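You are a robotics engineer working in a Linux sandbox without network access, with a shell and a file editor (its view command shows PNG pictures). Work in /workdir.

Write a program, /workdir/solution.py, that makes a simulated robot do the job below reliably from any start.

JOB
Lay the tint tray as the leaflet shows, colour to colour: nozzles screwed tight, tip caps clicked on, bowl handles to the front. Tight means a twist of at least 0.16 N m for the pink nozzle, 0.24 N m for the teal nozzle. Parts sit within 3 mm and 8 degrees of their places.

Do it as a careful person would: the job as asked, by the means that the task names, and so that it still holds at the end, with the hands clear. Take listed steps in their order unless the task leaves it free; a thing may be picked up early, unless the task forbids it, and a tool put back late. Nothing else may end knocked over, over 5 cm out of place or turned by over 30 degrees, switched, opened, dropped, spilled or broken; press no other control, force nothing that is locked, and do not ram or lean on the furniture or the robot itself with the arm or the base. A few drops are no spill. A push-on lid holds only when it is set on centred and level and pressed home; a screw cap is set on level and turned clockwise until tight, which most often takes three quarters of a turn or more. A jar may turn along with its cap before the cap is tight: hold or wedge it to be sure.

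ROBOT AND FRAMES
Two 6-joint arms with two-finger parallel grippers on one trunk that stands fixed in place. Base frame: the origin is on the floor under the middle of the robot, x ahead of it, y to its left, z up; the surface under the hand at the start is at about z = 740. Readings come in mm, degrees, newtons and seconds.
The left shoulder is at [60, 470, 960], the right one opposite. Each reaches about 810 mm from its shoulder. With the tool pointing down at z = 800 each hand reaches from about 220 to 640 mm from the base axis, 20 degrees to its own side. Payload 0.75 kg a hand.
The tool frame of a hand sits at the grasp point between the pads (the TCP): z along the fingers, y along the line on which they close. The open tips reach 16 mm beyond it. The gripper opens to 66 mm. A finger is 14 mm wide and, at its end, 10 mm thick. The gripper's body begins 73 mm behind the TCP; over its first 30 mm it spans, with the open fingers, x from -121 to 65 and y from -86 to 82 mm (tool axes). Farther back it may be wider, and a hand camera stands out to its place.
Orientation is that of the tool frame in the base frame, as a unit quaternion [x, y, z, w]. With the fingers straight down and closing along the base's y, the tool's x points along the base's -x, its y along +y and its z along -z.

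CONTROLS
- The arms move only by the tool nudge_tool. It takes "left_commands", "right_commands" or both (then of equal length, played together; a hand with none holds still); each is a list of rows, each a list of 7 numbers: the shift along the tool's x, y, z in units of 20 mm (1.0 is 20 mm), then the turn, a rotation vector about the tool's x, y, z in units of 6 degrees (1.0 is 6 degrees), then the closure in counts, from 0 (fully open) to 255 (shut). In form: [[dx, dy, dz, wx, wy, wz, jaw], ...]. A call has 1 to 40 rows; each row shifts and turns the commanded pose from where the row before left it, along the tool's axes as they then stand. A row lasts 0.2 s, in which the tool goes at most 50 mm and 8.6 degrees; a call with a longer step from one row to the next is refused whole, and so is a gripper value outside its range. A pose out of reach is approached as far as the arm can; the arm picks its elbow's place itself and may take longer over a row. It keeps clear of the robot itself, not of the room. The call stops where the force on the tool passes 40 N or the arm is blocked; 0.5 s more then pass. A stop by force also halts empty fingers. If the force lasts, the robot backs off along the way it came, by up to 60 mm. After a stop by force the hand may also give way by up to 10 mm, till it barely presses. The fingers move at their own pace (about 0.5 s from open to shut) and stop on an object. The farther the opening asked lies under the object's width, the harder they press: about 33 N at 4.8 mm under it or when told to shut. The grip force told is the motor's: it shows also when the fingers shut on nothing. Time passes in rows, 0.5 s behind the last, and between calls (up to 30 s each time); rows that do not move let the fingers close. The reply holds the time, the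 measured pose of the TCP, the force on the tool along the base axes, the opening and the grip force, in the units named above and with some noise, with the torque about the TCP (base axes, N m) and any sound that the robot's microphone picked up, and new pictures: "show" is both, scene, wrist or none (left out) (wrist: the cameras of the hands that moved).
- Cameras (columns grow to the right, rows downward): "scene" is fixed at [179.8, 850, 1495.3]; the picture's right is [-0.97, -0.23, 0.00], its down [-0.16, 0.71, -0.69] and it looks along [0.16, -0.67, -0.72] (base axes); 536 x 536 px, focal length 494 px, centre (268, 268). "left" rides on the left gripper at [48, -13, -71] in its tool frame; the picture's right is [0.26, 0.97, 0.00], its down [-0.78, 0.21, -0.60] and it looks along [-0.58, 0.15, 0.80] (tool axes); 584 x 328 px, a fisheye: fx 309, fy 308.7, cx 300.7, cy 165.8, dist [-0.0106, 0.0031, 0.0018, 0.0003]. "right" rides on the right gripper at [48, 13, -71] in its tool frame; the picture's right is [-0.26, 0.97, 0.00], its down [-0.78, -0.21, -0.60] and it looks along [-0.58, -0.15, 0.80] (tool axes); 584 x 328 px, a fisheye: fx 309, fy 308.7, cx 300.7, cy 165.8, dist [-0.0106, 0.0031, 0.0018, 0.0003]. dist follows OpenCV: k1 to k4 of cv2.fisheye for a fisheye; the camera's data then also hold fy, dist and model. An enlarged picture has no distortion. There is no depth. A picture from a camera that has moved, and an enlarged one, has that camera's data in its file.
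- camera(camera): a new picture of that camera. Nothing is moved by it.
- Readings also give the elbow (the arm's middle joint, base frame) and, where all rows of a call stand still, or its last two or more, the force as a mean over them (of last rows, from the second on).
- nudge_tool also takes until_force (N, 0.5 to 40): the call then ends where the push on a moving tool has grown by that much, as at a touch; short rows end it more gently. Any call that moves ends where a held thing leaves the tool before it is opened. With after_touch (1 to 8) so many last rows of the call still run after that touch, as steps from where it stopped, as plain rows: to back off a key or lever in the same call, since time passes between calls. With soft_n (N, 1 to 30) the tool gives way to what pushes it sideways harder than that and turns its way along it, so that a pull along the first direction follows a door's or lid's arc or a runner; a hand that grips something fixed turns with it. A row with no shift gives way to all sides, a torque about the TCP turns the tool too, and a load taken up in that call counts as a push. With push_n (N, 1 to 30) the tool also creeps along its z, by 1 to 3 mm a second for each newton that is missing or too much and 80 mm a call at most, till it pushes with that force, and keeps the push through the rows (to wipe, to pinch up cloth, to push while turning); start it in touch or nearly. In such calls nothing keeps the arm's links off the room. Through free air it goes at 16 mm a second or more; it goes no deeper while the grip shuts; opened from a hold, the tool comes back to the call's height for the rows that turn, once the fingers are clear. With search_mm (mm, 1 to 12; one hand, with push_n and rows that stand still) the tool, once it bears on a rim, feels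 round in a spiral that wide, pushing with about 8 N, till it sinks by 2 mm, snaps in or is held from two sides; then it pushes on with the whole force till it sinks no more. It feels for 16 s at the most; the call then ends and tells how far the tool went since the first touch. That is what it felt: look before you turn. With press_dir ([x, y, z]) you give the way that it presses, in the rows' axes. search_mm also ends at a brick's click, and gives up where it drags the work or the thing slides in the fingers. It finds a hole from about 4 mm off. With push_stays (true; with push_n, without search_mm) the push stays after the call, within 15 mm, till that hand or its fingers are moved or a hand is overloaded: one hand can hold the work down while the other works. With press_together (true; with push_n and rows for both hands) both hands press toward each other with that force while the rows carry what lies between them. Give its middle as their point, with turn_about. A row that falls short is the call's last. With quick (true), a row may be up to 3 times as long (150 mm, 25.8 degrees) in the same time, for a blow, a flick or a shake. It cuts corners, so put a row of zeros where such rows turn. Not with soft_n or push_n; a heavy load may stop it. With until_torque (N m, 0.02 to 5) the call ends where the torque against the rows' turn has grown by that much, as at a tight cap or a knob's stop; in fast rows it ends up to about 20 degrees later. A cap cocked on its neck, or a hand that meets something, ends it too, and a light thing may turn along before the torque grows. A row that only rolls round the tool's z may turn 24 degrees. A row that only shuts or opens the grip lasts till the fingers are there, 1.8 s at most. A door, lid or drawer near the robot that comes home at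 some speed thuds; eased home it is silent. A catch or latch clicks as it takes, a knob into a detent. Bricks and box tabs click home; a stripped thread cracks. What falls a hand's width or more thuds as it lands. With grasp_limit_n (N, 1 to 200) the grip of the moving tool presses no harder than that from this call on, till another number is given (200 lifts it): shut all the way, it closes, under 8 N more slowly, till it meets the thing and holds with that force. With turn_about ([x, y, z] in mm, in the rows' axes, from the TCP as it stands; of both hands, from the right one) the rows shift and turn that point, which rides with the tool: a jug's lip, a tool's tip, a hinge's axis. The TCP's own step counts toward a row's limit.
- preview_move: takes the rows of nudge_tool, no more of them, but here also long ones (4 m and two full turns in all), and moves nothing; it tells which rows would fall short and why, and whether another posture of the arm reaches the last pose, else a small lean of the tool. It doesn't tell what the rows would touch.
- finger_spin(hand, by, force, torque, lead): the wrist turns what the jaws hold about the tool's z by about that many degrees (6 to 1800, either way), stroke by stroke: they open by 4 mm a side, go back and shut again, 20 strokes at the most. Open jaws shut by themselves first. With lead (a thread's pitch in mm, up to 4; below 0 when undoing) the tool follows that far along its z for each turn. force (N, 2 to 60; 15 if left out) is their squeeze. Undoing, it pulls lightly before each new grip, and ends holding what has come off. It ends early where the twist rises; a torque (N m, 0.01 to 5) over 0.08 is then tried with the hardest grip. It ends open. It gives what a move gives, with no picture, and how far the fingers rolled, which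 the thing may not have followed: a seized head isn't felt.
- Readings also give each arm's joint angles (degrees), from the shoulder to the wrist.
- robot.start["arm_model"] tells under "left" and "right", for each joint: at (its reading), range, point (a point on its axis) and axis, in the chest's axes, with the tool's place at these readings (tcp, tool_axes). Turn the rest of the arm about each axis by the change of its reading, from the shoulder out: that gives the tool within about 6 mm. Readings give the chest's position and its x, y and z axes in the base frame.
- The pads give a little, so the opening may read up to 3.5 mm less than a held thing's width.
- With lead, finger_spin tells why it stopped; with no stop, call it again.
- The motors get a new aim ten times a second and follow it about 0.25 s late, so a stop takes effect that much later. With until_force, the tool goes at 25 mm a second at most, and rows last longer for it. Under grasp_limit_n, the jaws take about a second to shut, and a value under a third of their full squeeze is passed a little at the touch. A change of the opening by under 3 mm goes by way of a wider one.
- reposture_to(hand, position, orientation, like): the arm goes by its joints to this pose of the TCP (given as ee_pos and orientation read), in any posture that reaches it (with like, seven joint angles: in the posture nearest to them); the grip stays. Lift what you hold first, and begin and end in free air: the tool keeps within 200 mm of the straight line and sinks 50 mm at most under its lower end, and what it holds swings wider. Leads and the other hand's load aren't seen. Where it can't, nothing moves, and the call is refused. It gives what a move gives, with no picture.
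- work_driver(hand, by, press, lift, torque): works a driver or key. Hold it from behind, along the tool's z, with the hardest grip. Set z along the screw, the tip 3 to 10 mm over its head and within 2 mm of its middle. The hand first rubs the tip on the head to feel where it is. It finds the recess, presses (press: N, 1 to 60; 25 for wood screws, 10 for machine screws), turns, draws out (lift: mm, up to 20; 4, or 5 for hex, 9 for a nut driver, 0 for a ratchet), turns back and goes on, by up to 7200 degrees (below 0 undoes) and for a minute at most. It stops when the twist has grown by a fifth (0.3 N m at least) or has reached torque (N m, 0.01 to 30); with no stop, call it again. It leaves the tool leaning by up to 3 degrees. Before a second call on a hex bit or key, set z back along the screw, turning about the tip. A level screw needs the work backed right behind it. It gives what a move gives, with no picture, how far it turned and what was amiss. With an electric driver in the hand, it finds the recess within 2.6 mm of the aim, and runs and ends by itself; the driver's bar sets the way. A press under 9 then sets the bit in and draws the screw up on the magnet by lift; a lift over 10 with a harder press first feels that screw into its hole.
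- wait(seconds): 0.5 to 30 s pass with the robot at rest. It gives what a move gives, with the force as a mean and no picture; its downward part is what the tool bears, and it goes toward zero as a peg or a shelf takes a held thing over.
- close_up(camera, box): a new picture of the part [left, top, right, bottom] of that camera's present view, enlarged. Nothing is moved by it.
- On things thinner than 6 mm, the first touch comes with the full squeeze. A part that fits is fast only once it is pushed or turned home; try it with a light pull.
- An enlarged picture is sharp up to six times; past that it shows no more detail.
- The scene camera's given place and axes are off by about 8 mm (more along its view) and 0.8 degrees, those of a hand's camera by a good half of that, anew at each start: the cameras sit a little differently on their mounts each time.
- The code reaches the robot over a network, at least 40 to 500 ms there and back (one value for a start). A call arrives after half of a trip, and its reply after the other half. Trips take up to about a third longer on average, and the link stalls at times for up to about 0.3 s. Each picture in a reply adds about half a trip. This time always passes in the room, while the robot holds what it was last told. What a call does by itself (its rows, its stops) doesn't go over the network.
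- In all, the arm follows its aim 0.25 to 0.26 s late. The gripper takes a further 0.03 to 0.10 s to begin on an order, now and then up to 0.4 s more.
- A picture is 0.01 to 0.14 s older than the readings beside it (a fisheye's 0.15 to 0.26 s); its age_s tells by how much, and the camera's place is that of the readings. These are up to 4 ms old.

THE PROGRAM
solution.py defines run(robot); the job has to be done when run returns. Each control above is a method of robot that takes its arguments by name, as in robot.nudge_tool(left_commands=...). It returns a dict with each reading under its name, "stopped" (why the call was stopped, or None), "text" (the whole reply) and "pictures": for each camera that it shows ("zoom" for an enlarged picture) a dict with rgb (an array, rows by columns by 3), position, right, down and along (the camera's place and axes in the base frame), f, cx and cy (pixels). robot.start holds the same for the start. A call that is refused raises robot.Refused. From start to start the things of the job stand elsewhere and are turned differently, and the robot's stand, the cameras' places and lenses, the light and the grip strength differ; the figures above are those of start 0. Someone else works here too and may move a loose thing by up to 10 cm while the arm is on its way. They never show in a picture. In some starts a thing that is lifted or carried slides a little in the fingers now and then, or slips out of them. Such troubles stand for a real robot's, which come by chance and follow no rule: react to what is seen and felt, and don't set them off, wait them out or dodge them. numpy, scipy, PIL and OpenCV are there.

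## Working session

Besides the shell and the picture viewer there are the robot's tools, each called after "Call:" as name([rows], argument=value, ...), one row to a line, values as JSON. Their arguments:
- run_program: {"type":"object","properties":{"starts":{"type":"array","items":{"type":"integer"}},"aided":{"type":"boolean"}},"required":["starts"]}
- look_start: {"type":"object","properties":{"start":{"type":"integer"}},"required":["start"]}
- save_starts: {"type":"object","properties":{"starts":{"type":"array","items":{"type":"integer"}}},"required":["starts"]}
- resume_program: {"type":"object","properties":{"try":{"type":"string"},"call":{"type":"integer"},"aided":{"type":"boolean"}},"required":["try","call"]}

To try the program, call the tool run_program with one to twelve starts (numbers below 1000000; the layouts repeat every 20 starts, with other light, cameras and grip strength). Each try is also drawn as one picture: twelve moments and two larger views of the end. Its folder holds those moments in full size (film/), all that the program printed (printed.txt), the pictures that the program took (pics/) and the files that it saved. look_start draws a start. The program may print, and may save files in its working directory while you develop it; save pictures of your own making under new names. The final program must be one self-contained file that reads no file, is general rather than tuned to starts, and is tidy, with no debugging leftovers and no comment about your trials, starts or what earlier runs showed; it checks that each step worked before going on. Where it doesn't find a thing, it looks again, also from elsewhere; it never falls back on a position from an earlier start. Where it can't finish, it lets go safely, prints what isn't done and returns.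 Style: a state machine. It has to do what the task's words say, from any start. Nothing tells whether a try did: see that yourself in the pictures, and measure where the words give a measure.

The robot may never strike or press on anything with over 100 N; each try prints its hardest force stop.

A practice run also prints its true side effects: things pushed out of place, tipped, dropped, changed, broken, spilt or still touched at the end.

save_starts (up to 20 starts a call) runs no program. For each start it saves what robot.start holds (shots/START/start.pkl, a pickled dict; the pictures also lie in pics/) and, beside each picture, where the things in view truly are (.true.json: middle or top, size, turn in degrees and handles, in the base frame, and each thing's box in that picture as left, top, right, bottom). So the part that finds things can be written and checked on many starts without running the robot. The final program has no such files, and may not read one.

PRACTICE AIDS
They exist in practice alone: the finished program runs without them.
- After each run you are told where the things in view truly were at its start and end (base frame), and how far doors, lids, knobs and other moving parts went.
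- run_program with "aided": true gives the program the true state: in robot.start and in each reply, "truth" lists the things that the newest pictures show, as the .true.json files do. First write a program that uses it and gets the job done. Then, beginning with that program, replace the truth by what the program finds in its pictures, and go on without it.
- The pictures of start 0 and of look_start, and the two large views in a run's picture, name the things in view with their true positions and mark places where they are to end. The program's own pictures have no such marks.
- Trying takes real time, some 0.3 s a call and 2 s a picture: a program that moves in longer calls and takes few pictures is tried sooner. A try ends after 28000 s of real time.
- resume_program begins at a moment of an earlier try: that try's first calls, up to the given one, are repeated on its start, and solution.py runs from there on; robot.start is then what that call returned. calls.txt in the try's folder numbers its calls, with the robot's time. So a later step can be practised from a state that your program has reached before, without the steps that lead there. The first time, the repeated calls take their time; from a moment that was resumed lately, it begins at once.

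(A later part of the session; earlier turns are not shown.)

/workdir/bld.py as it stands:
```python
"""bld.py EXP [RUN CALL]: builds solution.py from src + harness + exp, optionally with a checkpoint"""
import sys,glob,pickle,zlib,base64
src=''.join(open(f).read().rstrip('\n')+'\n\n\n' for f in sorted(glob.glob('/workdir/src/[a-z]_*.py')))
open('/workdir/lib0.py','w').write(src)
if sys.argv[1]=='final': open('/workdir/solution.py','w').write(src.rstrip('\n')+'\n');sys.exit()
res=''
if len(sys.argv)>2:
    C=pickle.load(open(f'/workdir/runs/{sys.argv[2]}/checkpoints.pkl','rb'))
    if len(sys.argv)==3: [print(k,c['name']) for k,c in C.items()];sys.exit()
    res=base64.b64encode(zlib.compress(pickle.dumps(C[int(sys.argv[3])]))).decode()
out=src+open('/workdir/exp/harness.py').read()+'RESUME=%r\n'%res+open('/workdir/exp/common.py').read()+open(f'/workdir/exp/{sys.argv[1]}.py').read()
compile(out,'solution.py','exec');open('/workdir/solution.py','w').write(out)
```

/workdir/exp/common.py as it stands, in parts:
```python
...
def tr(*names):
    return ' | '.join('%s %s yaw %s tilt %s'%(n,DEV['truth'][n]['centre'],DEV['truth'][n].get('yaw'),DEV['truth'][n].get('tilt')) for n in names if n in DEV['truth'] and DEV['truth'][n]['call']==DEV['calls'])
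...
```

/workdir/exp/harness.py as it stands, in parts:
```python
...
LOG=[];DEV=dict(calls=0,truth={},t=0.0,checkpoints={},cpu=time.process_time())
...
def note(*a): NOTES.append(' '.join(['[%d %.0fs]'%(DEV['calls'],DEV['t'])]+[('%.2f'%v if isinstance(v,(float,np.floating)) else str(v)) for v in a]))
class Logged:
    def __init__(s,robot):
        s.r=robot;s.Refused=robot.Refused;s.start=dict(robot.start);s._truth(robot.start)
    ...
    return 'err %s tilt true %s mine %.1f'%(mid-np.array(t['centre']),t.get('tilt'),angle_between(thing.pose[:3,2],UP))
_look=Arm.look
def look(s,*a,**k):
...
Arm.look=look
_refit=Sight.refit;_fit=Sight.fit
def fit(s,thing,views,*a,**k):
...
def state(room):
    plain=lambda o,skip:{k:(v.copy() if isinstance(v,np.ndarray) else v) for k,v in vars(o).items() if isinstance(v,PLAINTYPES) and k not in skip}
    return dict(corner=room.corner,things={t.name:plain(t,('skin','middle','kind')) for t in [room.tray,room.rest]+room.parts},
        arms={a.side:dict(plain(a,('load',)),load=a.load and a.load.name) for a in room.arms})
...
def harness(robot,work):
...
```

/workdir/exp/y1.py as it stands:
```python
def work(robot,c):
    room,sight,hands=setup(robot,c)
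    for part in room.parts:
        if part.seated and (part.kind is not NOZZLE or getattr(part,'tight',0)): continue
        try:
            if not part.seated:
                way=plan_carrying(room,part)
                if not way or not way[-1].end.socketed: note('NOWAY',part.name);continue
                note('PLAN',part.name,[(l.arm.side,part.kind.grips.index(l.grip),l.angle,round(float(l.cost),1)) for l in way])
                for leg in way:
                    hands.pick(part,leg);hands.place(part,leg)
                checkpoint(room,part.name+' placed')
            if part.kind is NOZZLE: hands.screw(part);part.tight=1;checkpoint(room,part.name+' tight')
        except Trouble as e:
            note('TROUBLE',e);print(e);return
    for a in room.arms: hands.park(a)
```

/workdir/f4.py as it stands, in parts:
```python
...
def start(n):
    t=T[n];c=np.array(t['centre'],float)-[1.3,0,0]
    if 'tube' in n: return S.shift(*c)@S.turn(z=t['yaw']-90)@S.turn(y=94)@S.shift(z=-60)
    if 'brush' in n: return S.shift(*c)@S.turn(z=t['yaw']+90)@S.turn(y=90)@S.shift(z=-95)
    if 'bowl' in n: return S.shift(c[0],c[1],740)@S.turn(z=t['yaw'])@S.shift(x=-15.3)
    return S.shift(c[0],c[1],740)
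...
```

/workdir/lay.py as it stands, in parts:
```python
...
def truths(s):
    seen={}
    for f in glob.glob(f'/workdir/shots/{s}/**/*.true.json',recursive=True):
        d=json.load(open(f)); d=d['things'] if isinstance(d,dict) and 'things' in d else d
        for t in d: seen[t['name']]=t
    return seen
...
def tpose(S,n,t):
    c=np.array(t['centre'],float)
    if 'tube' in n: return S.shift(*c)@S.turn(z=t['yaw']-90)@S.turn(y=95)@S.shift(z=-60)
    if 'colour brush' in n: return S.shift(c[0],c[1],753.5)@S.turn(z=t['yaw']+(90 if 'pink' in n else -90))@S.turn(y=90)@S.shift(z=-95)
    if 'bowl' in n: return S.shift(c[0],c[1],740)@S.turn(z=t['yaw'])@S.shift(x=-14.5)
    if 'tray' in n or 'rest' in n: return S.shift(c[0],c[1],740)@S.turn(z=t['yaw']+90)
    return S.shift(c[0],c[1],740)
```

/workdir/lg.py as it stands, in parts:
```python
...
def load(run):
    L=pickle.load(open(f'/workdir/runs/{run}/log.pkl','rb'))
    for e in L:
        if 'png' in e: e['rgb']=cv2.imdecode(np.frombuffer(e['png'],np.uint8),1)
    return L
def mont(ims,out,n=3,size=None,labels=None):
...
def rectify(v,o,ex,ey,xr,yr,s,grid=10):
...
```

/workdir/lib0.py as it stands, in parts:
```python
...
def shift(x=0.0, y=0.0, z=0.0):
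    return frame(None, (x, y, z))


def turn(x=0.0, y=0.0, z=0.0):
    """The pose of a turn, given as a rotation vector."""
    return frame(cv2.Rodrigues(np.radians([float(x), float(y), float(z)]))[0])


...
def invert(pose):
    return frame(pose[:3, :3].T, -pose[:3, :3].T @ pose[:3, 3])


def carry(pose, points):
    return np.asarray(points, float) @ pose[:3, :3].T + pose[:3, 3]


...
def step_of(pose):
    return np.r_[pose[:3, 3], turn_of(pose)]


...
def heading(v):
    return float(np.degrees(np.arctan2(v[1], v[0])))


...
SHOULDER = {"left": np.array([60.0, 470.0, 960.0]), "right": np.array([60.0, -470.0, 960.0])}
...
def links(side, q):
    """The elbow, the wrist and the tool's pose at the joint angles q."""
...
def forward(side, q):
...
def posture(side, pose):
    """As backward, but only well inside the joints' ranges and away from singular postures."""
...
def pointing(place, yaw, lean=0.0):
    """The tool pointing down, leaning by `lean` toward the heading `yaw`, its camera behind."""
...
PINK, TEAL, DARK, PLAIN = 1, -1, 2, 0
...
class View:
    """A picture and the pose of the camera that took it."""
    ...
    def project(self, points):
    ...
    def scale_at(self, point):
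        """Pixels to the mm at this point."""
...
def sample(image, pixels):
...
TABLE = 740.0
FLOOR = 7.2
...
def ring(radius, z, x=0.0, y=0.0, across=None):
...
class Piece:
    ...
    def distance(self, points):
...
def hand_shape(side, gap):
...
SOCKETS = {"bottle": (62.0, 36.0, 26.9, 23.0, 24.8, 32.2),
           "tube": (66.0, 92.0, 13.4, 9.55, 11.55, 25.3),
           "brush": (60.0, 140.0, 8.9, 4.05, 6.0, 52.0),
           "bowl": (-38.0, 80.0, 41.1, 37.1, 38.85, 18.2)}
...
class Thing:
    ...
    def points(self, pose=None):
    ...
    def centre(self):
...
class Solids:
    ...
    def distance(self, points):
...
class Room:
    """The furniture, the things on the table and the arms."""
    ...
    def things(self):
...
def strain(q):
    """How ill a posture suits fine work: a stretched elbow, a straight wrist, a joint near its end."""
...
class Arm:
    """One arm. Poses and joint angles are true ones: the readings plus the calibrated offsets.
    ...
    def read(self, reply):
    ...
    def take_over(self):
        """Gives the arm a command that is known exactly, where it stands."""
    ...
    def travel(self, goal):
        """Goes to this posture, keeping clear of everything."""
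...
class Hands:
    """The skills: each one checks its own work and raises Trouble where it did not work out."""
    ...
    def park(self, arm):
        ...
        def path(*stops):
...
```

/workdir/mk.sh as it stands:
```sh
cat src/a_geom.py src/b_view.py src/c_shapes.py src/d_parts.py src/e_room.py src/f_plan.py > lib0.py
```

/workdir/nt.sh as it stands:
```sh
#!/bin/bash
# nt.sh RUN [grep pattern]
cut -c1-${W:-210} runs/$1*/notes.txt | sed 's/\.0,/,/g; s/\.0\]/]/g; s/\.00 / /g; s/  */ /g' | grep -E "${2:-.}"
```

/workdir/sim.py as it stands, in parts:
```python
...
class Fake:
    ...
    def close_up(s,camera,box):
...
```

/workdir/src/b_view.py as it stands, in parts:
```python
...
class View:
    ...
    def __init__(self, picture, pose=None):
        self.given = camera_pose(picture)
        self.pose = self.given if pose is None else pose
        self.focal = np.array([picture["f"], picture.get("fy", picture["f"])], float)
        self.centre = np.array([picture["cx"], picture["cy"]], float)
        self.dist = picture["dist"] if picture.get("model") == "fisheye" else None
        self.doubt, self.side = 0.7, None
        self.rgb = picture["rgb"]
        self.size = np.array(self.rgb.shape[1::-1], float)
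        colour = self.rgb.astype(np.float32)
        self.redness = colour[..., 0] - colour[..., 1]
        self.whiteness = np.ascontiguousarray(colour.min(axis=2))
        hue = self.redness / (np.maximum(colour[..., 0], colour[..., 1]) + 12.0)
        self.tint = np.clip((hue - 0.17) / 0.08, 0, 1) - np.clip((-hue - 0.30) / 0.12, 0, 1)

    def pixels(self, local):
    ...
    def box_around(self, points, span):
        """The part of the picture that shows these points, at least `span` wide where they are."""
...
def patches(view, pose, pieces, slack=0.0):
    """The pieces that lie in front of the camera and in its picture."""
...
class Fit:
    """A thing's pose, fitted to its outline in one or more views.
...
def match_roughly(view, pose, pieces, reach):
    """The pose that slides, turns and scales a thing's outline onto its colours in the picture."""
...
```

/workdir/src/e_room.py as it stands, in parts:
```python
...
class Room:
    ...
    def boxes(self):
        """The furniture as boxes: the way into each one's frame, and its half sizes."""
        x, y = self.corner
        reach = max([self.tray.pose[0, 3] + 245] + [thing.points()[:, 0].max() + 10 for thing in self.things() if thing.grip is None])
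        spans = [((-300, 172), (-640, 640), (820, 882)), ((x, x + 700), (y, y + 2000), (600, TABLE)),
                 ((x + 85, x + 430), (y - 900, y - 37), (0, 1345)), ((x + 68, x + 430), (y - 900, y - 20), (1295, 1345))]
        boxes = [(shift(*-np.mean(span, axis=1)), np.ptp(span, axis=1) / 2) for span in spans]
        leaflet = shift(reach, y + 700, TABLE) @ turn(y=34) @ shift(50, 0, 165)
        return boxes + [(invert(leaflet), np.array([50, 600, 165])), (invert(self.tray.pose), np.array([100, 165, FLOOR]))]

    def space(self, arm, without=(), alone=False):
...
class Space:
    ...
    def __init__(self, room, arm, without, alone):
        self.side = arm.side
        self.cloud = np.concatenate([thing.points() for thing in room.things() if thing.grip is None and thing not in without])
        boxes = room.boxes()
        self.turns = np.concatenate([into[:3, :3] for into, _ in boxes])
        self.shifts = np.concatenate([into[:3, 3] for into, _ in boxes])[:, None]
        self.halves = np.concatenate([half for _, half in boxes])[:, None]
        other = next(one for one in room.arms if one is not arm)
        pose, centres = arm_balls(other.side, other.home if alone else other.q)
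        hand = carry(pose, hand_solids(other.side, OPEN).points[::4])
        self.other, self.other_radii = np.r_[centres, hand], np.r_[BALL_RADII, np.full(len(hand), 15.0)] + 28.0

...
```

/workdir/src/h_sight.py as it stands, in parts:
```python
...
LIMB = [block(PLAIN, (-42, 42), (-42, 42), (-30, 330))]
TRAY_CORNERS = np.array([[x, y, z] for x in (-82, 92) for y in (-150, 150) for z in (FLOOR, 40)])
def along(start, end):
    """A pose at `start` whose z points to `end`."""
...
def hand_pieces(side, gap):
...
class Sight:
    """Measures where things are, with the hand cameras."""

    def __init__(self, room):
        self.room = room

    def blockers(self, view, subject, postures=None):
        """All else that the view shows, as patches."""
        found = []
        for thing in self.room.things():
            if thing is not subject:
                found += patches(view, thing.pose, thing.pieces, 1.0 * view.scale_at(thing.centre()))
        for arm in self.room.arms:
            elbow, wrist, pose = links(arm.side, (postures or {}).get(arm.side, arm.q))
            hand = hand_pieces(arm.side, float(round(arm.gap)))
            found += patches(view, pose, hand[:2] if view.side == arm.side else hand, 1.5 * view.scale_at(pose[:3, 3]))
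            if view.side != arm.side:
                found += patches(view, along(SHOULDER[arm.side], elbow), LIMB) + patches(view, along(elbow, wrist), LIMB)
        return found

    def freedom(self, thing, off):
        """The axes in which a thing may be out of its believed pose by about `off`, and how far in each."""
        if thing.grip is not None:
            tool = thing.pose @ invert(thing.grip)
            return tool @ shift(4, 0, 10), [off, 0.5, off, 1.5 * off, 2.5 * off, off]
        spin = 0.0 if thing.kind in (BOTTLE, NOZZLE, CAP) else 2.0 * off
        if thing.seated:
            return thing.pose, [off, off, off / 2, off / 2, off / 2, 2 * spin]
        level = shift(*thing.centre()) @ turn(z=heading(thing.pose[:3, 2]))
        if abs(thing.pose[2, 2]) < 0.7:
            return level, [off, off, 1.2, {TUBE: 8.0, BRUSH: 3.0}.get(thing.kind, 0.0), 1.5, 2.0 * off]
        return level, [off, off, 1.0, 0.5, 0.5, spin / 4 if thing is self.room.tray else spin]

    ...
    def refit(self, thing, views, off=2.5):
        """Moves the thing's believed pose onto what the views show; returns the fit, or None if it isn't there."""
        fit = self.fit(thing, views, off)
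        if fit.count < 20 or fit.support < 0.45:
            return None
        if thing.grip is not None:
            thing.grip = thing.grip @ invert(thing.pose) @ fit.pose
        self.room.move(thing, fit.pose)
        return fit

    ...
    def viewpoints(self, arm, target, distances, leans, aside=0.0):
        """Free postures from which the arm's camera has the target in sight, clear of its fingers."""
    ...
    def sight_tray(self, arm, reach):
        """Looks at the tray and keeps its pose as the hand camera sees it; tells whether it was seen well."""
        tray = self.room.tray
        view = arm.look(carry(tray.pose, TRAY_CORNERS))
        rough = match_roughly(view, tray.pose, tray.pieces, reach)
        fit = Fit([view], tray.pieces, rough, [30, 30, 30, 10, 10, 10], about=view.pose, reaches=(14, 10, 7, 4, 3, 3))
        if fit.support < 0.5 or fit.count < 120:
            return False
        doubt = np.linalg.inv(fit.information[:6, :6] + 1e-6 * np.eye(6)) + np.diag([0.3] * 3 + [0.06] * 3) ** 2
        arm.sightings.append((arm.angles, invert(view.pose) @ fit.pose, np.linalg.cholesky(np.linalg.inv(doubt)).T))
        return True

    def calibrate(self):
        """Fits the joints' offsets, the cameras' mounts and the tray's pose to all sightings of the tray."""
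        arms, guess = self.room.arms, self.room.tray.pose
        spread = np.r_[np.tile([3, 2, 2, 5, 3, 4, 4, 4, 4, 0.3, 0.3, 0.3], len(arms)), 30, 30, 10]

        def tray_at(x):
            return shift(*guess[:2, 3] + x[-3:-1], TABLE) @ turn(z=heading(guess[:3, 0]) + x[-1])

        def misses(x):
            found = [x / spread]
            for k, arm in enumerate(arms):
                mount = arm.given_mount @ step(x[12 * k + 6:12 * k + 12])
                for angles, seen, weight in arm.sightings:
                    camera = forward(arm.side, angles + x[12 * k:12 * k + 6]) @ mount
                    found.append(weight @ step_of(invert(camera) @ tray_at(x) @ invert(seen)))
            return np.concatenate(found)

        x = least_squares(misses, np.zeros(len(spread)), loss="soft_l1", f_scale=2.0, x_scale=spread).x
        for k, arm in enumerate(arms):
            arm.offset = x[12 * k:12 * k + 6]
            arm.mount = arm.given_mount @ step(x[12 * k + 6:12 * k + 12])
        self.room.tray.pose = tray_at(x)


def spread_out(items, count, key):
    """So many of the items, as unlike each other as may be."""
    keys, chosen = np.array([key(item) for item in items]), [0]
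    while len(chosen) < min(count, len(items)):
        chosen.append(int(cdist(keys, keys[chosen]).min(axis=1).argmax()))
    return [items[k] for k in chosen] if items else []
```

```bash
cd /workdir; python ov.py 027_start0 /tmp/a.png 390 4 143 146 166 >/dev/null; python ov.py 027_start19 /tmp/b.png 390 4 33 37 44; python ov.py 027_start7 /tmp/c.png 390 4 202 205 177; python -c "
import cv2,numpy as np
ims=[cv2.imread('/tmp/%s.png'%k) for k in 'abc'];w=min(i.shape[1] for i in ims)
cv2.imwrite('/tmp/d.png',np.vstack([i[:,:1170] for i in ims]))"; ./nt.sh 027_start7 | sed -n '/PLAN pink nozzle/,$p' | grep -E "PLAN|miss"; ./nt.sh 027_start0 | sed -n '/PLAN teal bottle/,/HOP/p' | grep -vE "tray"| cut -c1-120
```

```text
[137 233s] PLAN pink nozzle [('right', 3, 0, 3.9), ('left', 0, 0, 2.4)]
[147 251s] miss [-0.24 -0.07 -0.54] 23
[158 269s] miss [ 0.47 -0.06 -0.91] 7
[168 281s] miss [1.65 1.76 2.05] 9
[196 326s] miss [-5.34 -0.88 -3.61] 19
[74 137s] PLAN teal bottle [('left', 3, 315, 1.9)]
[76 146s] fit teal bottle OK n [125] sup 0.92 moved [-0.51 -1.53 -1.32] 0.3deg doubt 0.4 err [-7.68 1.86 -1.32] tilt tru
[82 152s] fit teal bottle OK n [100] sup 0.81 moved [ 0.04 -0.08 0.2 ] 0.5deg doubt 0.5 err [-7.64 1.78 -1.12] tilt true
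[86 157s] miss [ 0.32 -0.18 0.64] 21
[87 159s] gap 41.60
[92 163s] fit teal bottle OK n [78] sup 0.87 moved [-0.15 -1.1 0.34] 0.3deg doubt 0.5 err [-7.21 1.51 -0.29] tilt true 1
[93 166s] text: stopped in row 11 (left hand): the force on the tool passed its limit at 40 N (the readings are from aft
[95 168s] text: stopped in row 3 (left hand): the force on the tool passed its limit at 40 N (the readings are from afte
[98 176s] fit teal bottle OK n [41] sup 0.85 moved [-0.03 0.18 -0.04] 0.3deg doubt 0.8 err [-7.2 3.82 -0.39] tilt true 1
[103 182s] miss [0.7 0.31 1.35] 9
[104 182s] fit teal bottle OK n [41] sup 0.85 moved [-0.03 0.15 0. ] 0.2deg doubt 0.8 err [-7.29 3.8 -0.09] tilt true 1 
[105 184s] miss [-0.06 -0.1 -0.4 ] 1
[114 195s] pushed [-2.9 2.5 7.7] [387.34 168.26 823.92]
[115 196s] taken [ 3. -3.9 1.3] [387.31 168.27 824.21]
[115 196s] HOP 0 0 height -0.69
```

View /tmp/d.png

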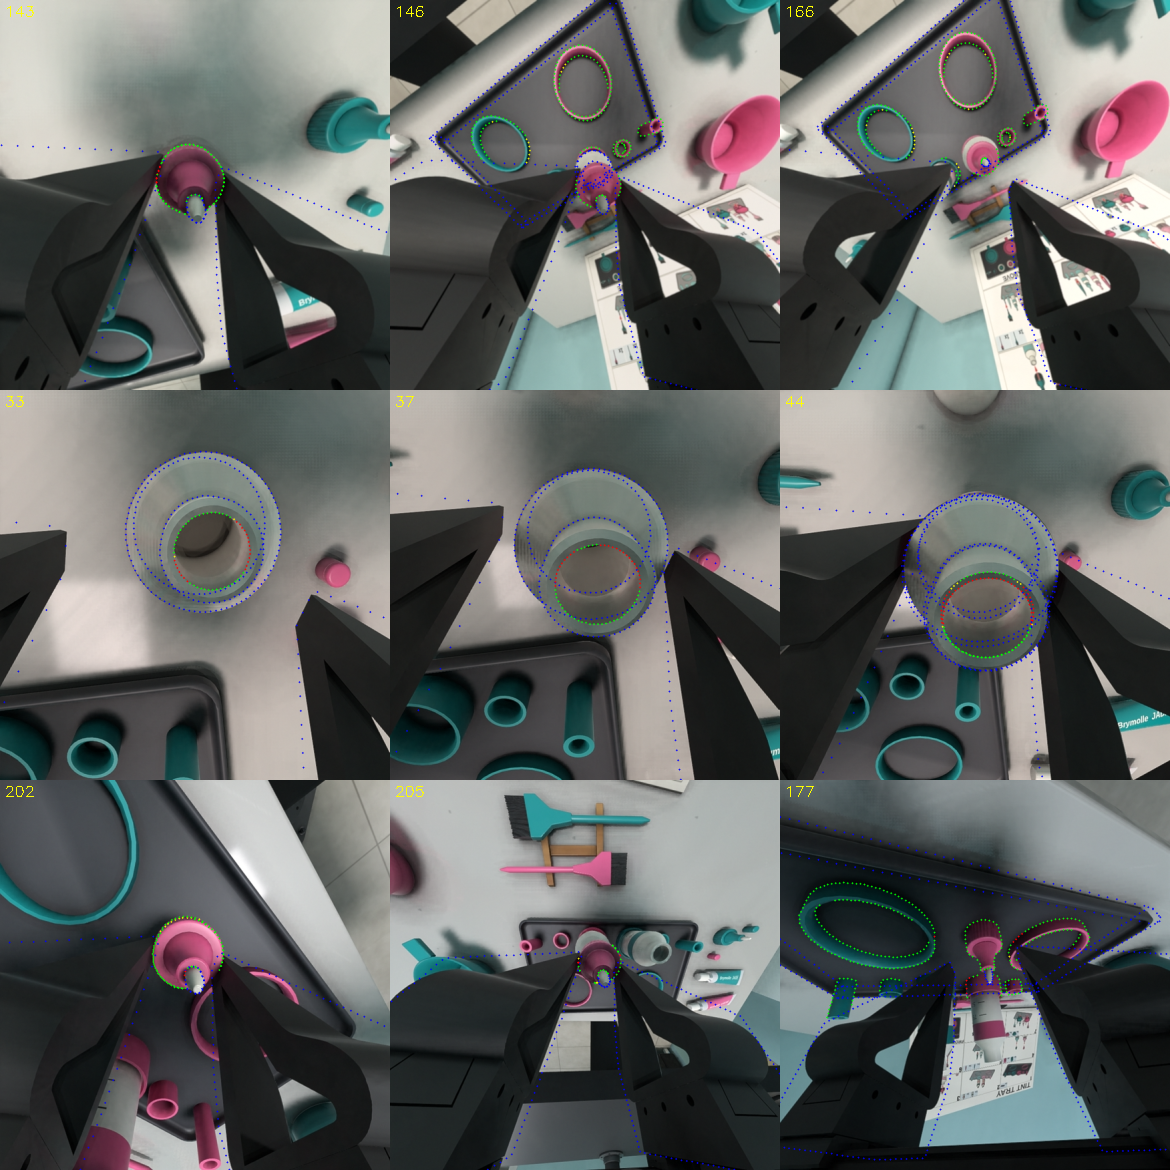

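```bash
cd /workdir; cat js.py; python js.py 027_start7 184 196 | cut -c1-200
```

```text
"""js.py RUN FROM TO: joint-level log"""
import sys,pickle,numpy as np
np.set_printoptions(precision=2,suppress=True,linewidth=220,floatmode='fixed',sign=' ')
L=[e for e in pickle.load(open(f'runs/{sys.argv[1]}/log.pkl','rb')) if e['tag']=='send'];p={}
for e in L:
    b=p.get(e['side']);p[e['side']]=e
    if b and int(sys.argv[2])<=e['n']<=int(sys.argv[3]):
        k=slice(0,int(sys.argv[4]) if len(sys.argv)>4 else 3)
        print(e['n'],e['by'][:7].ljust(7),'dcmd',(e['aimed']-b['aimed'])[k],'dq',(e['angles']-b['angles'])[k],'lag',(e['angles']-e['aimed'])[k],'edges',e['edge'][:,1],e['edge'][:,2],'p',np.round(e['pose'][:3,3],1).tolist())
185 correct dcmd [-0.09  0.35  0.13] dq [-0.05  0.03  0.29] lag [ 0.33  0.05  0.05] edges [ 0.39  2.74] [-0.12  0.75] p [429.3, 54.5, 771.4]
186 correct dcmd [-0.15  0.44  0.00] dq [ 0.02  0.08  0.00] lag [ 0.50 -0.31  0.06] edges [ 0.28  2.75] [-0.06  0.75] p [431.6, 54.1, 770.2]
187 correct dcmd [-0.03  0.11  0.23] dq [ 0.00  0.01  0.08] lag [ 0.53 -0.42 -0.10] edges [ 0.11  2.75] [-0.06  0.75] p [431.5, 54.6, 769.7]
188 correct dcmd [ 0.00  0.15  0.02] dq [-0.03 -0.03  0.14] lag [ 0.50 -0.59  0.03] edges [-0.05  2.74] [-0.07  0.75] p [430.7, 55.4, 769.3]
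189 correct dcmd [-0.00  0.04 -0.76] dq [ 0.01  0.37 -0.81] lag [ 0.51 -0.27 -0.02] edges [-0.11  2.76] [-0.07  0.75] p [433.7, 52.0, 769.6]
190 correct dcmd [ 0.02  0.20  0.43] dq [ 0.01 -0.06  0.23] lag [ 0.50 -0.52 -0.22] edges [-0.12  2.75] [-0.07  0.52] p [431.8, 54.2, 769.1]
191 correct dcmd [-0.01  0.01  0.03] dq [ 0.01 -0.04  0.07] lag [ 0.52 -0.57 -0.18] edges [-0.12  2.75] [-0.11  0.52] p [431.7, 54.4, 769.1]
192 correct dcmd [ 0.00 -0.01  0.03] dq [ 0.01 -0.00  0.01] lag [ 0.53 -0.57 -0.20] edges [-0.12  2.75] [-0.13  0.52] p [431.7, 54.6, 769.1]
193 correct dcmd [-0.00 -0.01  0.04] dq [ 0.00 -0.00  0.03] lag [ 0.54 -0.56 -0.21] edges [-0.12  2.75] [-0.15  0.52] p [431.4, 54.8, 769.0]
194 correct dcmd [ 0.00 -0.00  0.03] dq [ 0.06 -0.08  0.38] lag [ 0.60 -0.64  0.14] edges [-0.12  2.74] [-0.17  0.52] p [430.8, 56.3, 768.0]
195 correct dcmd [-0.00 -0.11 -0.49] dq [ 0.01  0.10 -0.36] lag [ 0.61 -0.43  0.27] edges [-0.12  2.75] [-0.08  0.52] p [431.4, 55.0, 768.8]
196 correct dcmd [-0.01  0.08  0.44] dq [ 0.02  0.01  0.04] lag [ 0.63 -0.50 -0.12] edges [-0.12  2.75] [-0.08  0.44] p [432.6, 54.5, 768.4]
```

```bash
cd /workdir; python ov.py 027_start7 /tmp/c.png 584 2 180 184; cat > /tmp/t.py <<'E'
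import sys; sys.path.insert(0,'/workdir')
import numpy as np,lib0 as S
from lg import *
np.set_printoptions(precision=1,suppress=True)
L=load('027_start7');e=next(e for e in L if e['tag']=='view' and e['n']==184);T=e['state']['things'];tray=T['tray']['pose']
print('nozzle in tray',S.carry(S.invert(tray),T['pink nozzle']['pose'][:3,3]))
for s in L:
    if s['tag']=='send' and s['n'] in(183,185,188,192,196,197):
        P=S.invert(tray)@s['pose'];print(s['n'],s['gap'],'tcp',P[:3,3],'x',P[:3,0],'tips',[S.carry(P,[4,w*s['gap']/2,16.5]) for w in(-1,1)])
for s in L:
    if s['tag']=='call' and s['n'] in(183,185,188,192,196,197): print(s['reply']['left_contact_force'])
E
python /tmp/t.py
```

```text
nozzle in tray [-49.3   2.4   7. ]
183 47.3 tcp [-43.6   6.   33.2] x [-0.8 -0.5  0.3] tips [array([-38.7, -18.4,  18.2]), array([-62.5,  22.5,  18.4])]
185 47.3 tcp [-43.2   5.4  31.3] x [-0.8 -0.5  0.3] tips [array([-38.2, -19.1,  16.4]), array([-62.1,  21.7,  16.4])]
188 47.3 tcp [-41.8   6.2  29.2] x [-0.8 -0.5  0.2] tips [array([-36.4, -18.1,  14.2]), array([-60.7,  22.5,  14.2])]
192 47.3 tcp [-40.8   5.4  29. ] x [-0.8 -0.5  0.2] tips [array([-35.3, -18.9,  14. ]), array([-59.9,  21.5,  14. ])]
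196 47.3 tcp [-39.9   5.3  28.4] x [-0.8 -0.5  0.2] tips [array([-34.3, -19.1,  13.5]), array([-58.9,  21.3,  13.2])]
197 29.9 tcp [-40.    5.7  28.3] x [-0.8 -0.5  0.2] tips [array([-38.9, -11.3,  13.3]), array([-54.5,  14.3,  13.2])]
[4.3, -3.1, 4.5]
[1.9, -0.4, 7.2]
[-13.1, 15.0, 11.9]
[0.1, 4.2, 11.9]
[9.3, -5.7, 13.3]
[4.3, -0.4, 13.2]
```

View /tmp/c.png

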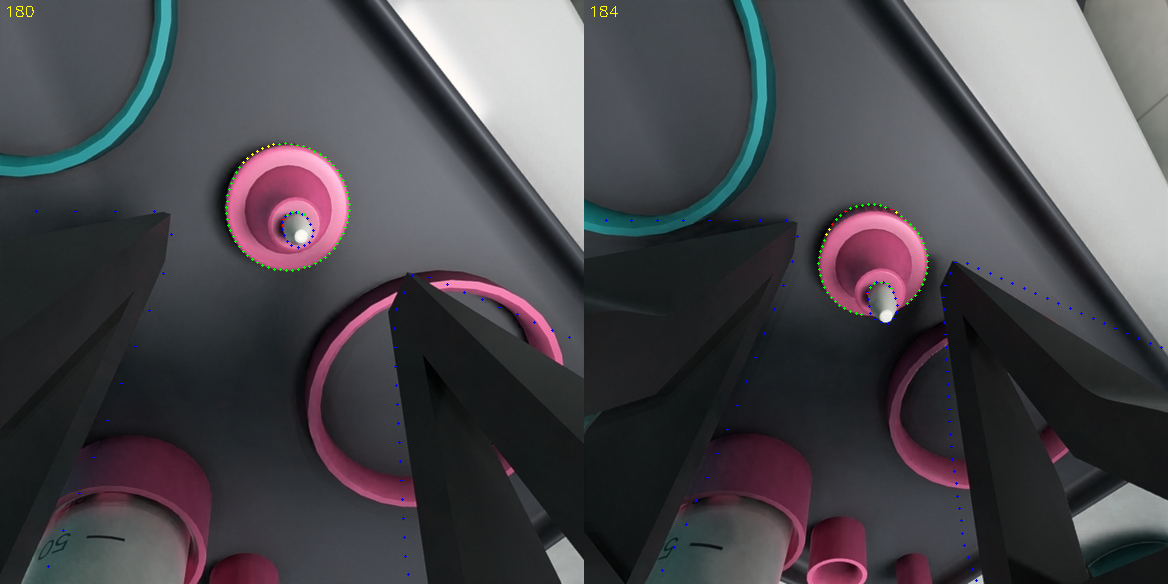

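```bash
cd /workdir; cat >> /tmp/t.py <<'E'
room=S.Room();by={t.name:t for t in [room.tray,room.rest]+room.parts}
for k,d in T.items(): vars(by[k]).update(d)
for n in(185,196):
  s=next(s for s in L if s['tag']=='send' and s['n']==n)
  for t in room.things():
    p=S.carry(S.invert(s['pose']),t.points());d=[pc.distance(p) for pc in S.hand_shape('left',47.3)]
    for i,x in enumerate(d):
        if x.min()<14: print(n,t.name,i,x.min().round(1),p[x.argmin()])
E
python /tmp/t.py | tail -14
```

```text
[9.3, -5.7, 13.3]
[4.3, -0.4, 13.2]
185 tray 0 12.8 [ 14.1 -40.8  17.2]
185 tray 1 6.9 [-13.4  36.   10.1]
185 pink bottle 5 -9.6 [ -81.1  -16.4 -109. ]
185 teal bottle 2 0.8 [-30.8 -84.6 -72.8]
185 pink nozzle 0 8.3 [  1.5 -15.   21.3]
185 pink nozzle 1 7.4 [ 1.3 15.9 21.1]
196 tray 0 12.1 [ 14.4 -41.6  14.3]
196 tray 1 5.5 [-13.6  34.    6.9]
196 pink bottle 5 -9.3 [ -78.2  -16.7 -110.4]
196 teal bottle 2 -2.1 [-26.6 -83.9 -74. ]
196 pink nozzle 0 10.2 [  4.3 -12.9  23.3]
196 pink nozzle 1 5.5 [ 4.7 17.9 18.7]
```

```bash
cd /workdir; cat > /tmp/t.py <<'E'
import sys; sys.path.insert(0,'/workdir')
from lg import *
for e in load('027_start2'):
    if e['tag']=='view' and e['n']>25: print(e['n'],e['side'][0],e['truth'].get('pink nozzle',{}).get('centre'),end='; ')
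E
python /tmp/t.py; ./nt.sh 027_start2 | tail -5; cat lg.py lay.py; python -c "
import pickle;s=pickle.load(open('/workdir/shots/2/start.pkl','rb'));print(s['text'][-600:]);print({k:(v if k!='rgb' else v.shape) for k,v in s['pictures']['scene'].items()})"
```

```text
26 r [569.0, -128.0, 765.0]; 28 r [569.0, -128.0, 765.0]; 30 r [569.0, -128.0, 765.0]; 32 r [569.0, -128.0, 765.0]; 35 r [569.0, -128.0, 765.0]; 39 r [569.0, -128.0, 765.0]; 47 r [569.0, -128.0, 765.0]; 50 r [569.0, -128.0, 765.0]; 52 r [569.0, -128.0, 765.0]; 75 r [569.0, -128.0, 765.0]; 77 r [569.0, -128.0, 765.0]; 82 r [569.0, -128.0, 765.0]; 91 r [569.0, -128.0, 765.0]; 93 r [569.0, -128.0, 765.0]; 95 r [569.0, -128.0, 765.0]; 120 r [569.0, -128.0, 765.0]; 123 r [644.0, -156.0, 765.0]; [120 213s] CHECKPOINT teal bottle placed
[120 213s] PLAN pink nozzle [('right', 3, 345, 3.0)]
[123 228s] fit pink nozzle FAILED n [1] sup 0.01 moved [-0.16 0.34 0.03] 0.0deg doubt 3.2 err [-73.38 30.41 0. ] tilt true 0 mine 0.0
[123 228s] TROUBLE the pink nozzle is not where it was
[123 228s] END cpu 23
import pickle,cv2,numpy as np,sys
def load(run):
    L=pickle.load(open(f'/workdir/runs/{run}/log.pkl','rb'))
    for e in L:
        if 'png' in e: e['rgb']=cv2.imdecode(np.frombuffer(e['png'],np.uint8),1)
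    return L
def mont(ims,out,n=3,size=None,labels=None):
    ims=[i if size is None else cv2.resize(i,(size,int(size*i.shape[0]/i.shape[1])),interpolation=cv2.INTER_AREA) for i in ims]
    h=max(i.shape[0] for i in ims);w=max(i.shape[1] for i in ims)
    M=np.zeros((h*((len(ims)+n-1)//n),w*n,3),np.uint8)
    for k,i in enumerate(ims):
        i=i.copy()
        if labels: cv2.putText(i,str(labels[k]),(4,16),0,0.5,(255,255,0),1)
        M[k//n*h:k//n*h+i.shape[0],k%n*w:k%n*w+i.shape[1]]=i
    cv2.imwrite(out,M[...,::-1])
def toview(e,S):
    p=e['pose'];v=S.View(dict(rgb=e['rgb'],position=p[:3,3],right=p[:3,0],down=p[:3,1],along=p[:3,2],f=e['f'],cx=e['c'][0],cy=e['c'][1]))
    return v
def rectify(v,o,ex,ey,xr,yr,s,grid=10):
    X,Y=np.meshgrid(np.arange(xr[0],xr[1],1/s)+.5/s,np.arange(yr[1],yr[0],-1/s)-.5/s)
    P=np.array(o,float)+X[...,None]*np.array(ex)+Y[...,None]*np.array(ey)
    p=(v.project(P)-.5).astype(np.float32);im=cv2.remap(v.rgb,p[...,0],p[...,1],cv2.INTER_CUBIC)
    if grid:
        ov=im.copy()
        for x in range(int(np.ceil(xr[0]/grid))*grid,int(xr[1]),grid):
            c=int((x-xr[0])*s);cv2.line(ov,(c,0),(c,im.shape[0]),(0,0,255),1);cv2.putText(im,str(x),(c+2,im.shape[0]-4),0,.35,(0,0,255),1);cv2.putText(ov,str(x),(c+2,im.shape[0]-4),0,.35,(0,0,255),1)
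        for y in range(int(np.ceil(yr[0]/grid))*grid,int(yr[1]),grid):
            c=int((yr[1]-y)*s);cv2.line(ov,(0,c),(im.shape[1],c),(0,0,255),1);cv2.putText(im,str(y),(2,c-2),0,.35,(0,0,255),1);cv2.putText(ov,str(y),(2,c-2),0,.35,(0,0,255),1)
        im=cv2.addWeighted(im,.65,ov,.35,0)
    return im
def overlay(S,v,pose,pieces,im=None,others=(),edges=True):
    im=v.rgb.copy() if im is None else im
    for p in S.patches(v,pose,pieces):
        if p.piece.colour==0:
            for q in p.border(8)[1]: cv2.circle(im,tuple(np.floor(np.clip(q,-1e4,1e4)).astype(int)),1,(0,0,255),-1)
    pt,sp,n,c=S.outline(v,pose,pieces,others)
    if len(sp):
        off,good=S.find_edges(v,sp,n,c,3)
        for q,o,g in zip(sp,off,good): cv2.circle(im,tuple(np.floor(q).astype(int)),1,(0,255,0) if g and abs(o)<1.6 else (255,255,0) if g else (255,0,0),-1)
    return im
import json,glob,numpy as np
def truths(s):
    seen={}
    for f in glob.glob(f'/workdir/shots/{s}/**/*.true.json',recursive=True):
        d=json.load(open(f)); d=d['things'] if isinstance(d,dict) and 'things' in d else d
        for t in d: seen[t['name']]=t
    return seen
NAMES={'bottle':'banded bottle','tube':'tint tube','brush':'colour brush','bowl':'colour bowl','nozzle':'nozzle','tip cap':'tip cap'}
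def tname(p): return p.name[:5]+NAMES[p.kind.name]
def tpose(S,n,t):
    c=np.array(t['centre'],float)
    if 'tube' in n: return S.shift(*c)@S.turn(z=t['yaw']-90)@S.turn(y=95)@S.shift(z=-60)
    if 'colour brush' in n: return S.shift(c[0],c[1],753.5)@S.turn(z=t['yaw']+(90 if 'pink' in n else -90))@S.turn(y=90)@S.shift(z=-95)
    if 'bowl' in n: return S.shift(c[0],c[1],740)@S.turn(z=t['yaw'])@S.shift(x=-14.5)
    if 'tray' in n or 'rest' in n: return S.shift(c[0],c[1],740)@S.turn(z=t['yaw']+90)
    return S.shift(c[0],c[1],740)
, -1.0, -0.3]
left_ft_torque: [0.09, 0.03, -0.01]
left_finger_gap: 66.0
left_finger_force: 0.0
left_joint angles: [62.0, 28.1, 0.0, 49.3, 0.0, 103.4, 61.9]
left_elbow: [152.0, 299.6, 1194.6]
right_ee_pos: [304.6, -180.8, 1070.1]
right_orientation: [0.0, 1.0, -0.005, -0.004]
right_contact_force: [-0.3, -0.6, 0.2]
right_ft_torque: [-0.02, 0.0, -0.05]
right_finger_gap: 65.8
right_finger_force: 0.1
right_joint angles: [49.8, 4.3, 0.0, 82.8, 0.0, 93.6, 49.7]
right_elbow: [112.2, -406.4, 1257.2]
chest position: [0.1, -0.1, 960.1]
chest axes: [[1.0, -0.0002, 0.0], [0.0002, 1.0, 0.0], [0.0, 0.0, 1.0]]
{'position': array([ 156.2,  723. , 1527.2]), 'right': array([-0.9354, -0.3535,  0.    ]), 'down': array([-0.2599,  0.6879, -0.6777]), 'along': array([ 0.2396, -0.634 , -0.7353]), 'f': 463.8, 'cx': 268.0, 'cy': 268.0, 'age_s': 0.044, 'rgb': (536, 536, 3)}
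```

```bash
cd /workdir; git init -q 2>/dev/null; mv src/i_skills.py src/j_skills.py; cat > src/i_find.py <<'E'
# ---------------------------------------------------------------- finding things


def find_tray(view):
    """The tray's rough pose, from the pattern of its coloured sockets."""
    marks, colours = [], []
    for x, y, outer, _, _, top in SOCKETS.values():
        for colour in (PINK, TEAL):
            rim = ring(outer - 3, top - 5, x, y * colour)[::2 if outer > 20 else 8]
            beside = ring(outer - 22, FLOOR, x, y * colour)[::4] if outer > 30 else rim[:0]
            marks, colours = marks + [rim, beside], colours + [colour] * len(rim) + [-colour] * len(beside)
    tint = cv2.GaussianBlur(view.tint, (0, 0), 4.0 * view.scale_at(np.array([400.0, 100.0, TABLE])))
    places = np.array(list(itertools.product(range(220, 700, 6), range(-250, 500, 6), [TABLE])))
    found = []
    for yaw in range(-30, 31, 5):
        merit = sample(tint, view.project(places[:, None] + carry(turn(z=yaw), np.concatenate(marks)))) @ colours
        found.append((merit.max(), yaw, merit.argmax()))
    _, yaw, k = max(found)
    return shift(*places[k]) @ turn(z=yaw)
E
python bld.py y1; cat > /tmp/t.py <<'E'
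import sys; sys.path.insert(0,'/workdir')
import numpy as np,lib0 as S,pickle,time
from lay import *
from lg import *
np.set_printoptions(precision=0,suppress=True);ims=[]
for st in range(20):
    v=S.View(pickle.load(open(f'shots/{st}/start.pkl','rb'))['pictures']['scene']);t=time.time();p=S.find_tray(v);T=tpose(S,'tray',truths(st)['tint tray'])
    print(st,(p-T)[:2,3],round(S.heading(p[:3,0])-S.heading(T[:3,0])),end='; ')
    if st in(0,2,7,11): ims.append(rectify(v,[T[0,3],T[1,3],740],[0,-1,0],[1,0,0],(-500,520),(-260,420),0.57,0))
print(time.time()-t);mont(ims,'/tmp/a.png',2)
E
python /tmp/t.py
```

```text
0 [-21.  14.] 1; 1 [ 1. 11.] 2; 2 [-7. -6.] 3; 3 [-8. -3.] -2; 4 [ 9. 14.] 0; 5 [-5.  2.] 0; 6 [-12.  10.] -1; 7 [-6. 11.] 2; 8 [  7. -15.] -1; 9 [-12.  -6.] 0; 10 [16.  1.] -1; 11 [167. 166.] 5; 12 [-11.   0.] 0; 13 [14.  5.] -1; 14 [-2. 21.] 1; 15 [15.  3.] -2; 16 [128. 219.] 7; 17 [  8. -10.] -1; 18 [1. 7.] -2; 19 [ 3. -1.] 0; 1.9546279907226562
```

View /tmp/a.png

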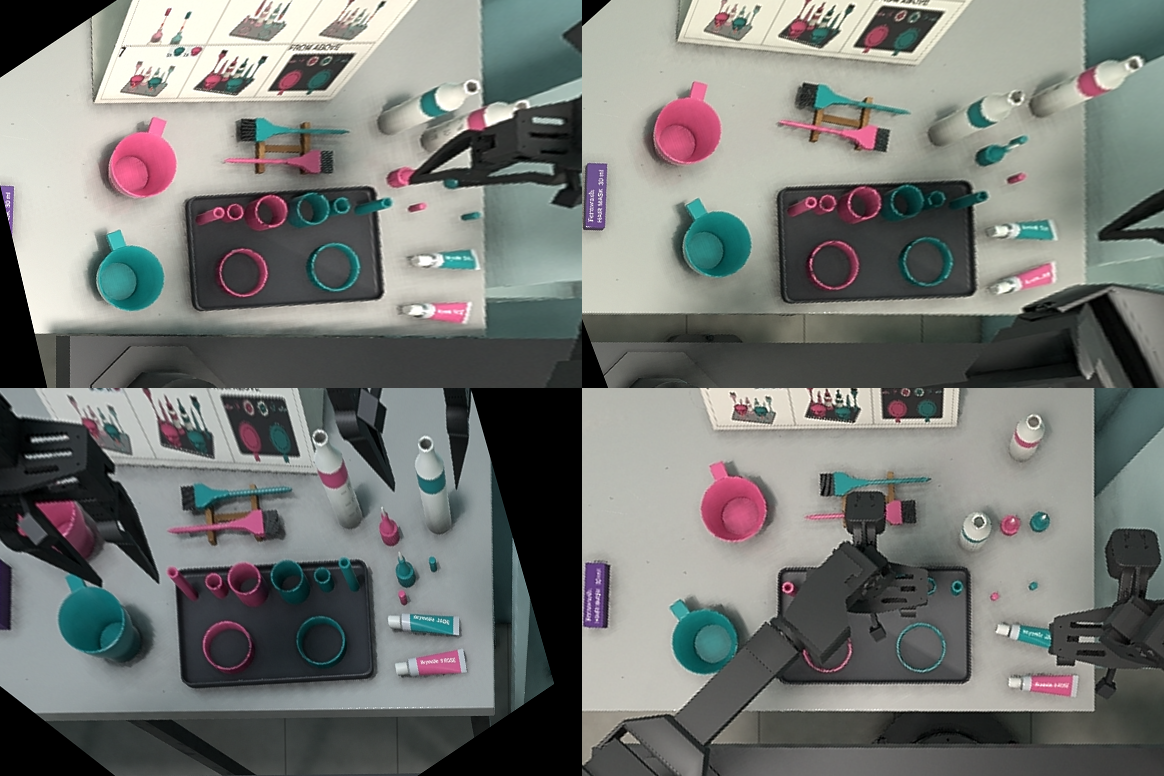

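```bash
cd /workdir; python - <<'E'
e=open('src/e_room.py').read()
e=e.replace('''        x, y = self.corner
        reach = max([self.tray.pose[0, 3] + 245] + [thing.points()[:, 0].max() + 10 for thing in self.things() if thing.grip is None])
        spans = [((-300, 172), (-640, 640), (820, 882)), ((x, x + 700), (y, y + 2000), (600, TABLE)),
                 ((x + 85, x + 430), (y - 900, y - 37), (0, 1345)), ((x + 68, x + 430), (y - 900, y - 20), (1295, 1345))]
        boxes = [(shift(*-np.mean(span, axis=1)), np.ptp(span, axis=1) / 2) for span in spans]
        leaflet = shift(reach, y + 700, TABLE) @ turn(y=34) @ shift(50, 0, 165)
        return boxes + [(invert(leaflet), np.array([50, 600, 165])), (invert(self.tray.pose), np.array([100, 165, FLOOR]))]
''','''        def box(*span):
            return shift(*-np.mean(span, axis=1)), np.ptp(span, axis=1) / 2

        boxes = [box((-300, 172), (-640, 640), (820, 882)), box((150, 1000), (-1000, 2000), (600, TABLE))]
        if self.corner is None:
            return boxes
        x, y = self.corner
        shelf = [box((x + 85, x + 430), (y - 900, y - 37), (0, 1345)), box((x + 68, x + 430), (y - 900, y - 20), (1295, 1345))]
        behind = [thing.points()[:, 0].max() + 10 for thing in self.things() if thing.grip is None]
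        leaflet = shift(max(behind + [self.tray.pose[0, 3] + 245]), y + 700, TABLE) @ turn(y=34) @ shift(50, 0, 165)
        return boxes + shelf + [(invert(leaflet), np.array([50, 600, 165])), (invert(self.tray.pose), np.array([100, 165, FLOOR]))]
''')
e=e.replace('''        self.cloud = np.concatenate([thing.points() for thing in room.things() if thing.grip is None and thing not in without])
''','''        standing = [thing.points() for thing in room.things() if thing.grip is None and thing not in without]
        self.cloud = np.concatenate(standing + [np.zeros((1, 3))])
''')
open('src/e_room.py','w').write(e)
b=open('src/b_view.py').read()
b=b.replace('''        self.tint = np.clip((hue - 0.17) / 0.08, 0, 1) - np.clip((-hue - 0.30) / 0.12, 0, 1)
''','''        wooden = colour[..., 1] - colour[..., 2] > 0.25 * self.redness
        self.tint = np.clip((hue - 0.17) / 0.08, 0, 1) * ~wooden - np.clip((-hue - 0.30) / 0.12, 0, 1)
''')
open('src/b_view.py','w').write(b)
h=open('src/h_sight.py').read()
h=h.replace('''    def __init__(self, room):
        self.room = room
''','''    def __init__(self, robot, room):
        self.robot, self.room = robot, room
        self.scene = View(robot.start["pictures"]["scene"])

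    def overview(self, points=None):
        """A picture from the scene camera, enlarged round these points."""
        box = [0, 0, *map(int, self.scene.size)] if points is None else self.scene.box_around(points, 300.0)
        view = View(self.robot.close_up(camera="scene", box=box)["pictures"]["zoom"], self.scene.pose)
        view.doubt = 2.5
        return self._with_arms(view)

    def look(self, arm, points=None, span=120.0):
        return self._with_arms(arm.look(points, span))

    def _with_arms(self, view):
        """Notes what the arms hide in a picture that has just been taken."""
        for arm in self.room.arms:
            elbow, wrist, pose = links(arm.side, arm.q)
            hand = hand_pieces(arm.side, float(round(arm.gap)))
            view.arms += patches(view, pose, hand[:2] if view.side == arm.side else hand, 1.5 * view.scale_at(pose[:3, 3]))
            if view.side != arm.side:
                view.arms += patches(view, along(SHOULDER[arm.side], elbow), LIMB) + patches(view, along(elbow, wrist), LIMB)
        return view
''')
a=h.index("    def blockers(");z=h.index("    def freedom")
h=h[:a]+'''    def blockers(self, view, subject):
        """All else that the view shows, as patches."""
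        others = [thing for thing in self.room.things() if thing is not subject]
        return sum((patches(view, thing.pose, thing.pieces, view.scale_at(thing.centre())) for thing in others), view.arms)

'''+h[z:]
h=h.replace("if fit.count < 20 or fit.support < 0.45:","if fit.count < 10 or fit.support < 0.4:")
h=h.replace('''        self.room.tray.pose = tray_at(x)
''','''        self.room.tray.pose = tray_at(x)

    def calibrate_scene(self):
        """Corrects the scene camera's pose by what it sees of the tray."""
        tray = self.room.tray
        view = self.overview(carry(tray.pose, TRAY_CORNERS))
        rough = match_roughly(view, tray.pose, tray.pieces, 60)
        fit = Fit([view], tray.pieces, rough, [8, 8, 20, 0.8, 0.8, 0.8], view.pose, [view.arms], (14, 10, 7, 4, 3, 3))
        note('scene', fit.support, fit.count, step_of(invert(view.pose) @ tray.pose @ invert(fit.pose) @ view.pose))
        if fit.support > 0.5:
            self.scene.pose = tray.pose @ invert(fit.pose) @ view.pose
''')
open('src/h_sight.py','w').write(h)
b=open('src/b_view.py').read()
b=b.replace("self.doubt, self.side = 0.7, None","self.doubt, self.side, self.arms = 0.7, None, []")
open('src/b_view.py','w').write(b)
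s=open('src/j_skills.py').read()
s=s.replace("arm.look(","self.sight.look(arm, ")
open('src/j_skills.py','w').write(s)

H=open('exp/harness.py').read()
a=H.index("_look=Arm.look");z=H.index("_refit=Sight.refit")
H=H[:a]+'''_wa=Sight._with_arms
def wa(s,v):
    _wa(s,v);v.n=DEV['calls']
    LOG.append(dict(tag='view',n=v.n,side=v.side,doubt=v.doubt,png=cv2.imencode('.png',v.rgb)[1].tobytes(),pose=v.pose.copy(),f=v.focal[0],c=v.centre,state=state(s.room),truth={n:t for n,t in DEV['truth'].items() if t['call']==v.n}));return v
Sight._with_arms=wa
'''+H[z:]
open('exp/harness.py','w').write(H)
open('exp/y2.py','w').write('''def work(robot,c):
    room=Room();room.arms=[Arm(robot,s,room) for s in('left','right')];sight=Sight(robot,room);hands=Hands(room,sight)
    L,R=room.arms;L.home=posture('left',pointing([200,640,1080],0));R.home=posture('right',pointing([60,-190,1080],90))
    for a in room.arms: a.take_over()
    for a in (L,R): hands.park(a)
    v=sight.overview();room.tray.pose=find_tray(v);true=tpose('tray',DEV['truth']['tint tray']);tr=true[:2,3]
    note('tray',room.tray.pose[:3,3]-true[:3,3])
    room.corner=np.array([180+50*np.round((tr[0]-322)/50),np.round((tr[1]-5)/50)*50-370])
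    for a in room.arms:
        qs=list(sight.viewpoints(a,carry(room.tray.pose,[10,0,20]),(270,330,390),(-20,0,20,40)))
        ok=[]
        for q in sorted(spread_out(qs,7,lambda q:q/[20,20,20,30,25,70]),key=lambda q:q[5]):
            a.travel(q);ok.append(sight.sight_tray(a,60))
        note(a.side,len(qs),'viewpoints',ok)
        hands.park(a)
    sight.calibrate();note(room.tray.pose[:3,3]-true[:3,3],L.offset,R.offset);sight.calibrate_scene()
    targets=[carry(room.tray.pose@turn(z=a),[270,0,15]) for a in(-100,-50,0,50,100)]
    sight.overview()
    for t in targets[::2]+targets[1:2]: sight.overview(t+ring(210,0))
    for t in targets:
        for a in (R,L) if t[1]<-60 else (L,R):
            qs=sorted(sight.viewpoints(a,t,(300,360,420),(-30,-10,10,30)),key=strain)
            qs=[q for q in qs if strain(q)<strain(qs[0])+0.5]
            if len(qs)>3: break
        for o in room.arms:
            if o is not a: hands.park(o)
        note('target',t,a.side,len(qs))
        for q in spread_out(qs,2,lambda q:(forward(a.side,q)@a.mount)[:3,3]):
            a.travel(q);sight.look(a,t+ring(210,0))
''')
E
python bld.py y2; timeout 500 python sim.py 2 2>&1 | tail -3; tail -9 /tmp/notes.txt | cut -c1-200
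```

```text
CRASH KeyError('scene')
                ~~~~~~~~~~~~~~~~~~~^^^^^^^^^^^^^^^^^^^^^^^^^
  File "/workdir/solution.py", line 1671, in call
    r=getattr(s.r,name)(**k);s._truth(r);DEV['t']=r.get('time_s',DEV['t'])
  File "/workdir/sim.py", line 30, in close_up
    p=s.act[camera]@s.mount[camera];f=309*584/max(box[2]-box[0],box[3]-box[1])
      ~~~~~^^^^^^^^
KeyError: 'scene'

[5 9s] END cpu 0
```

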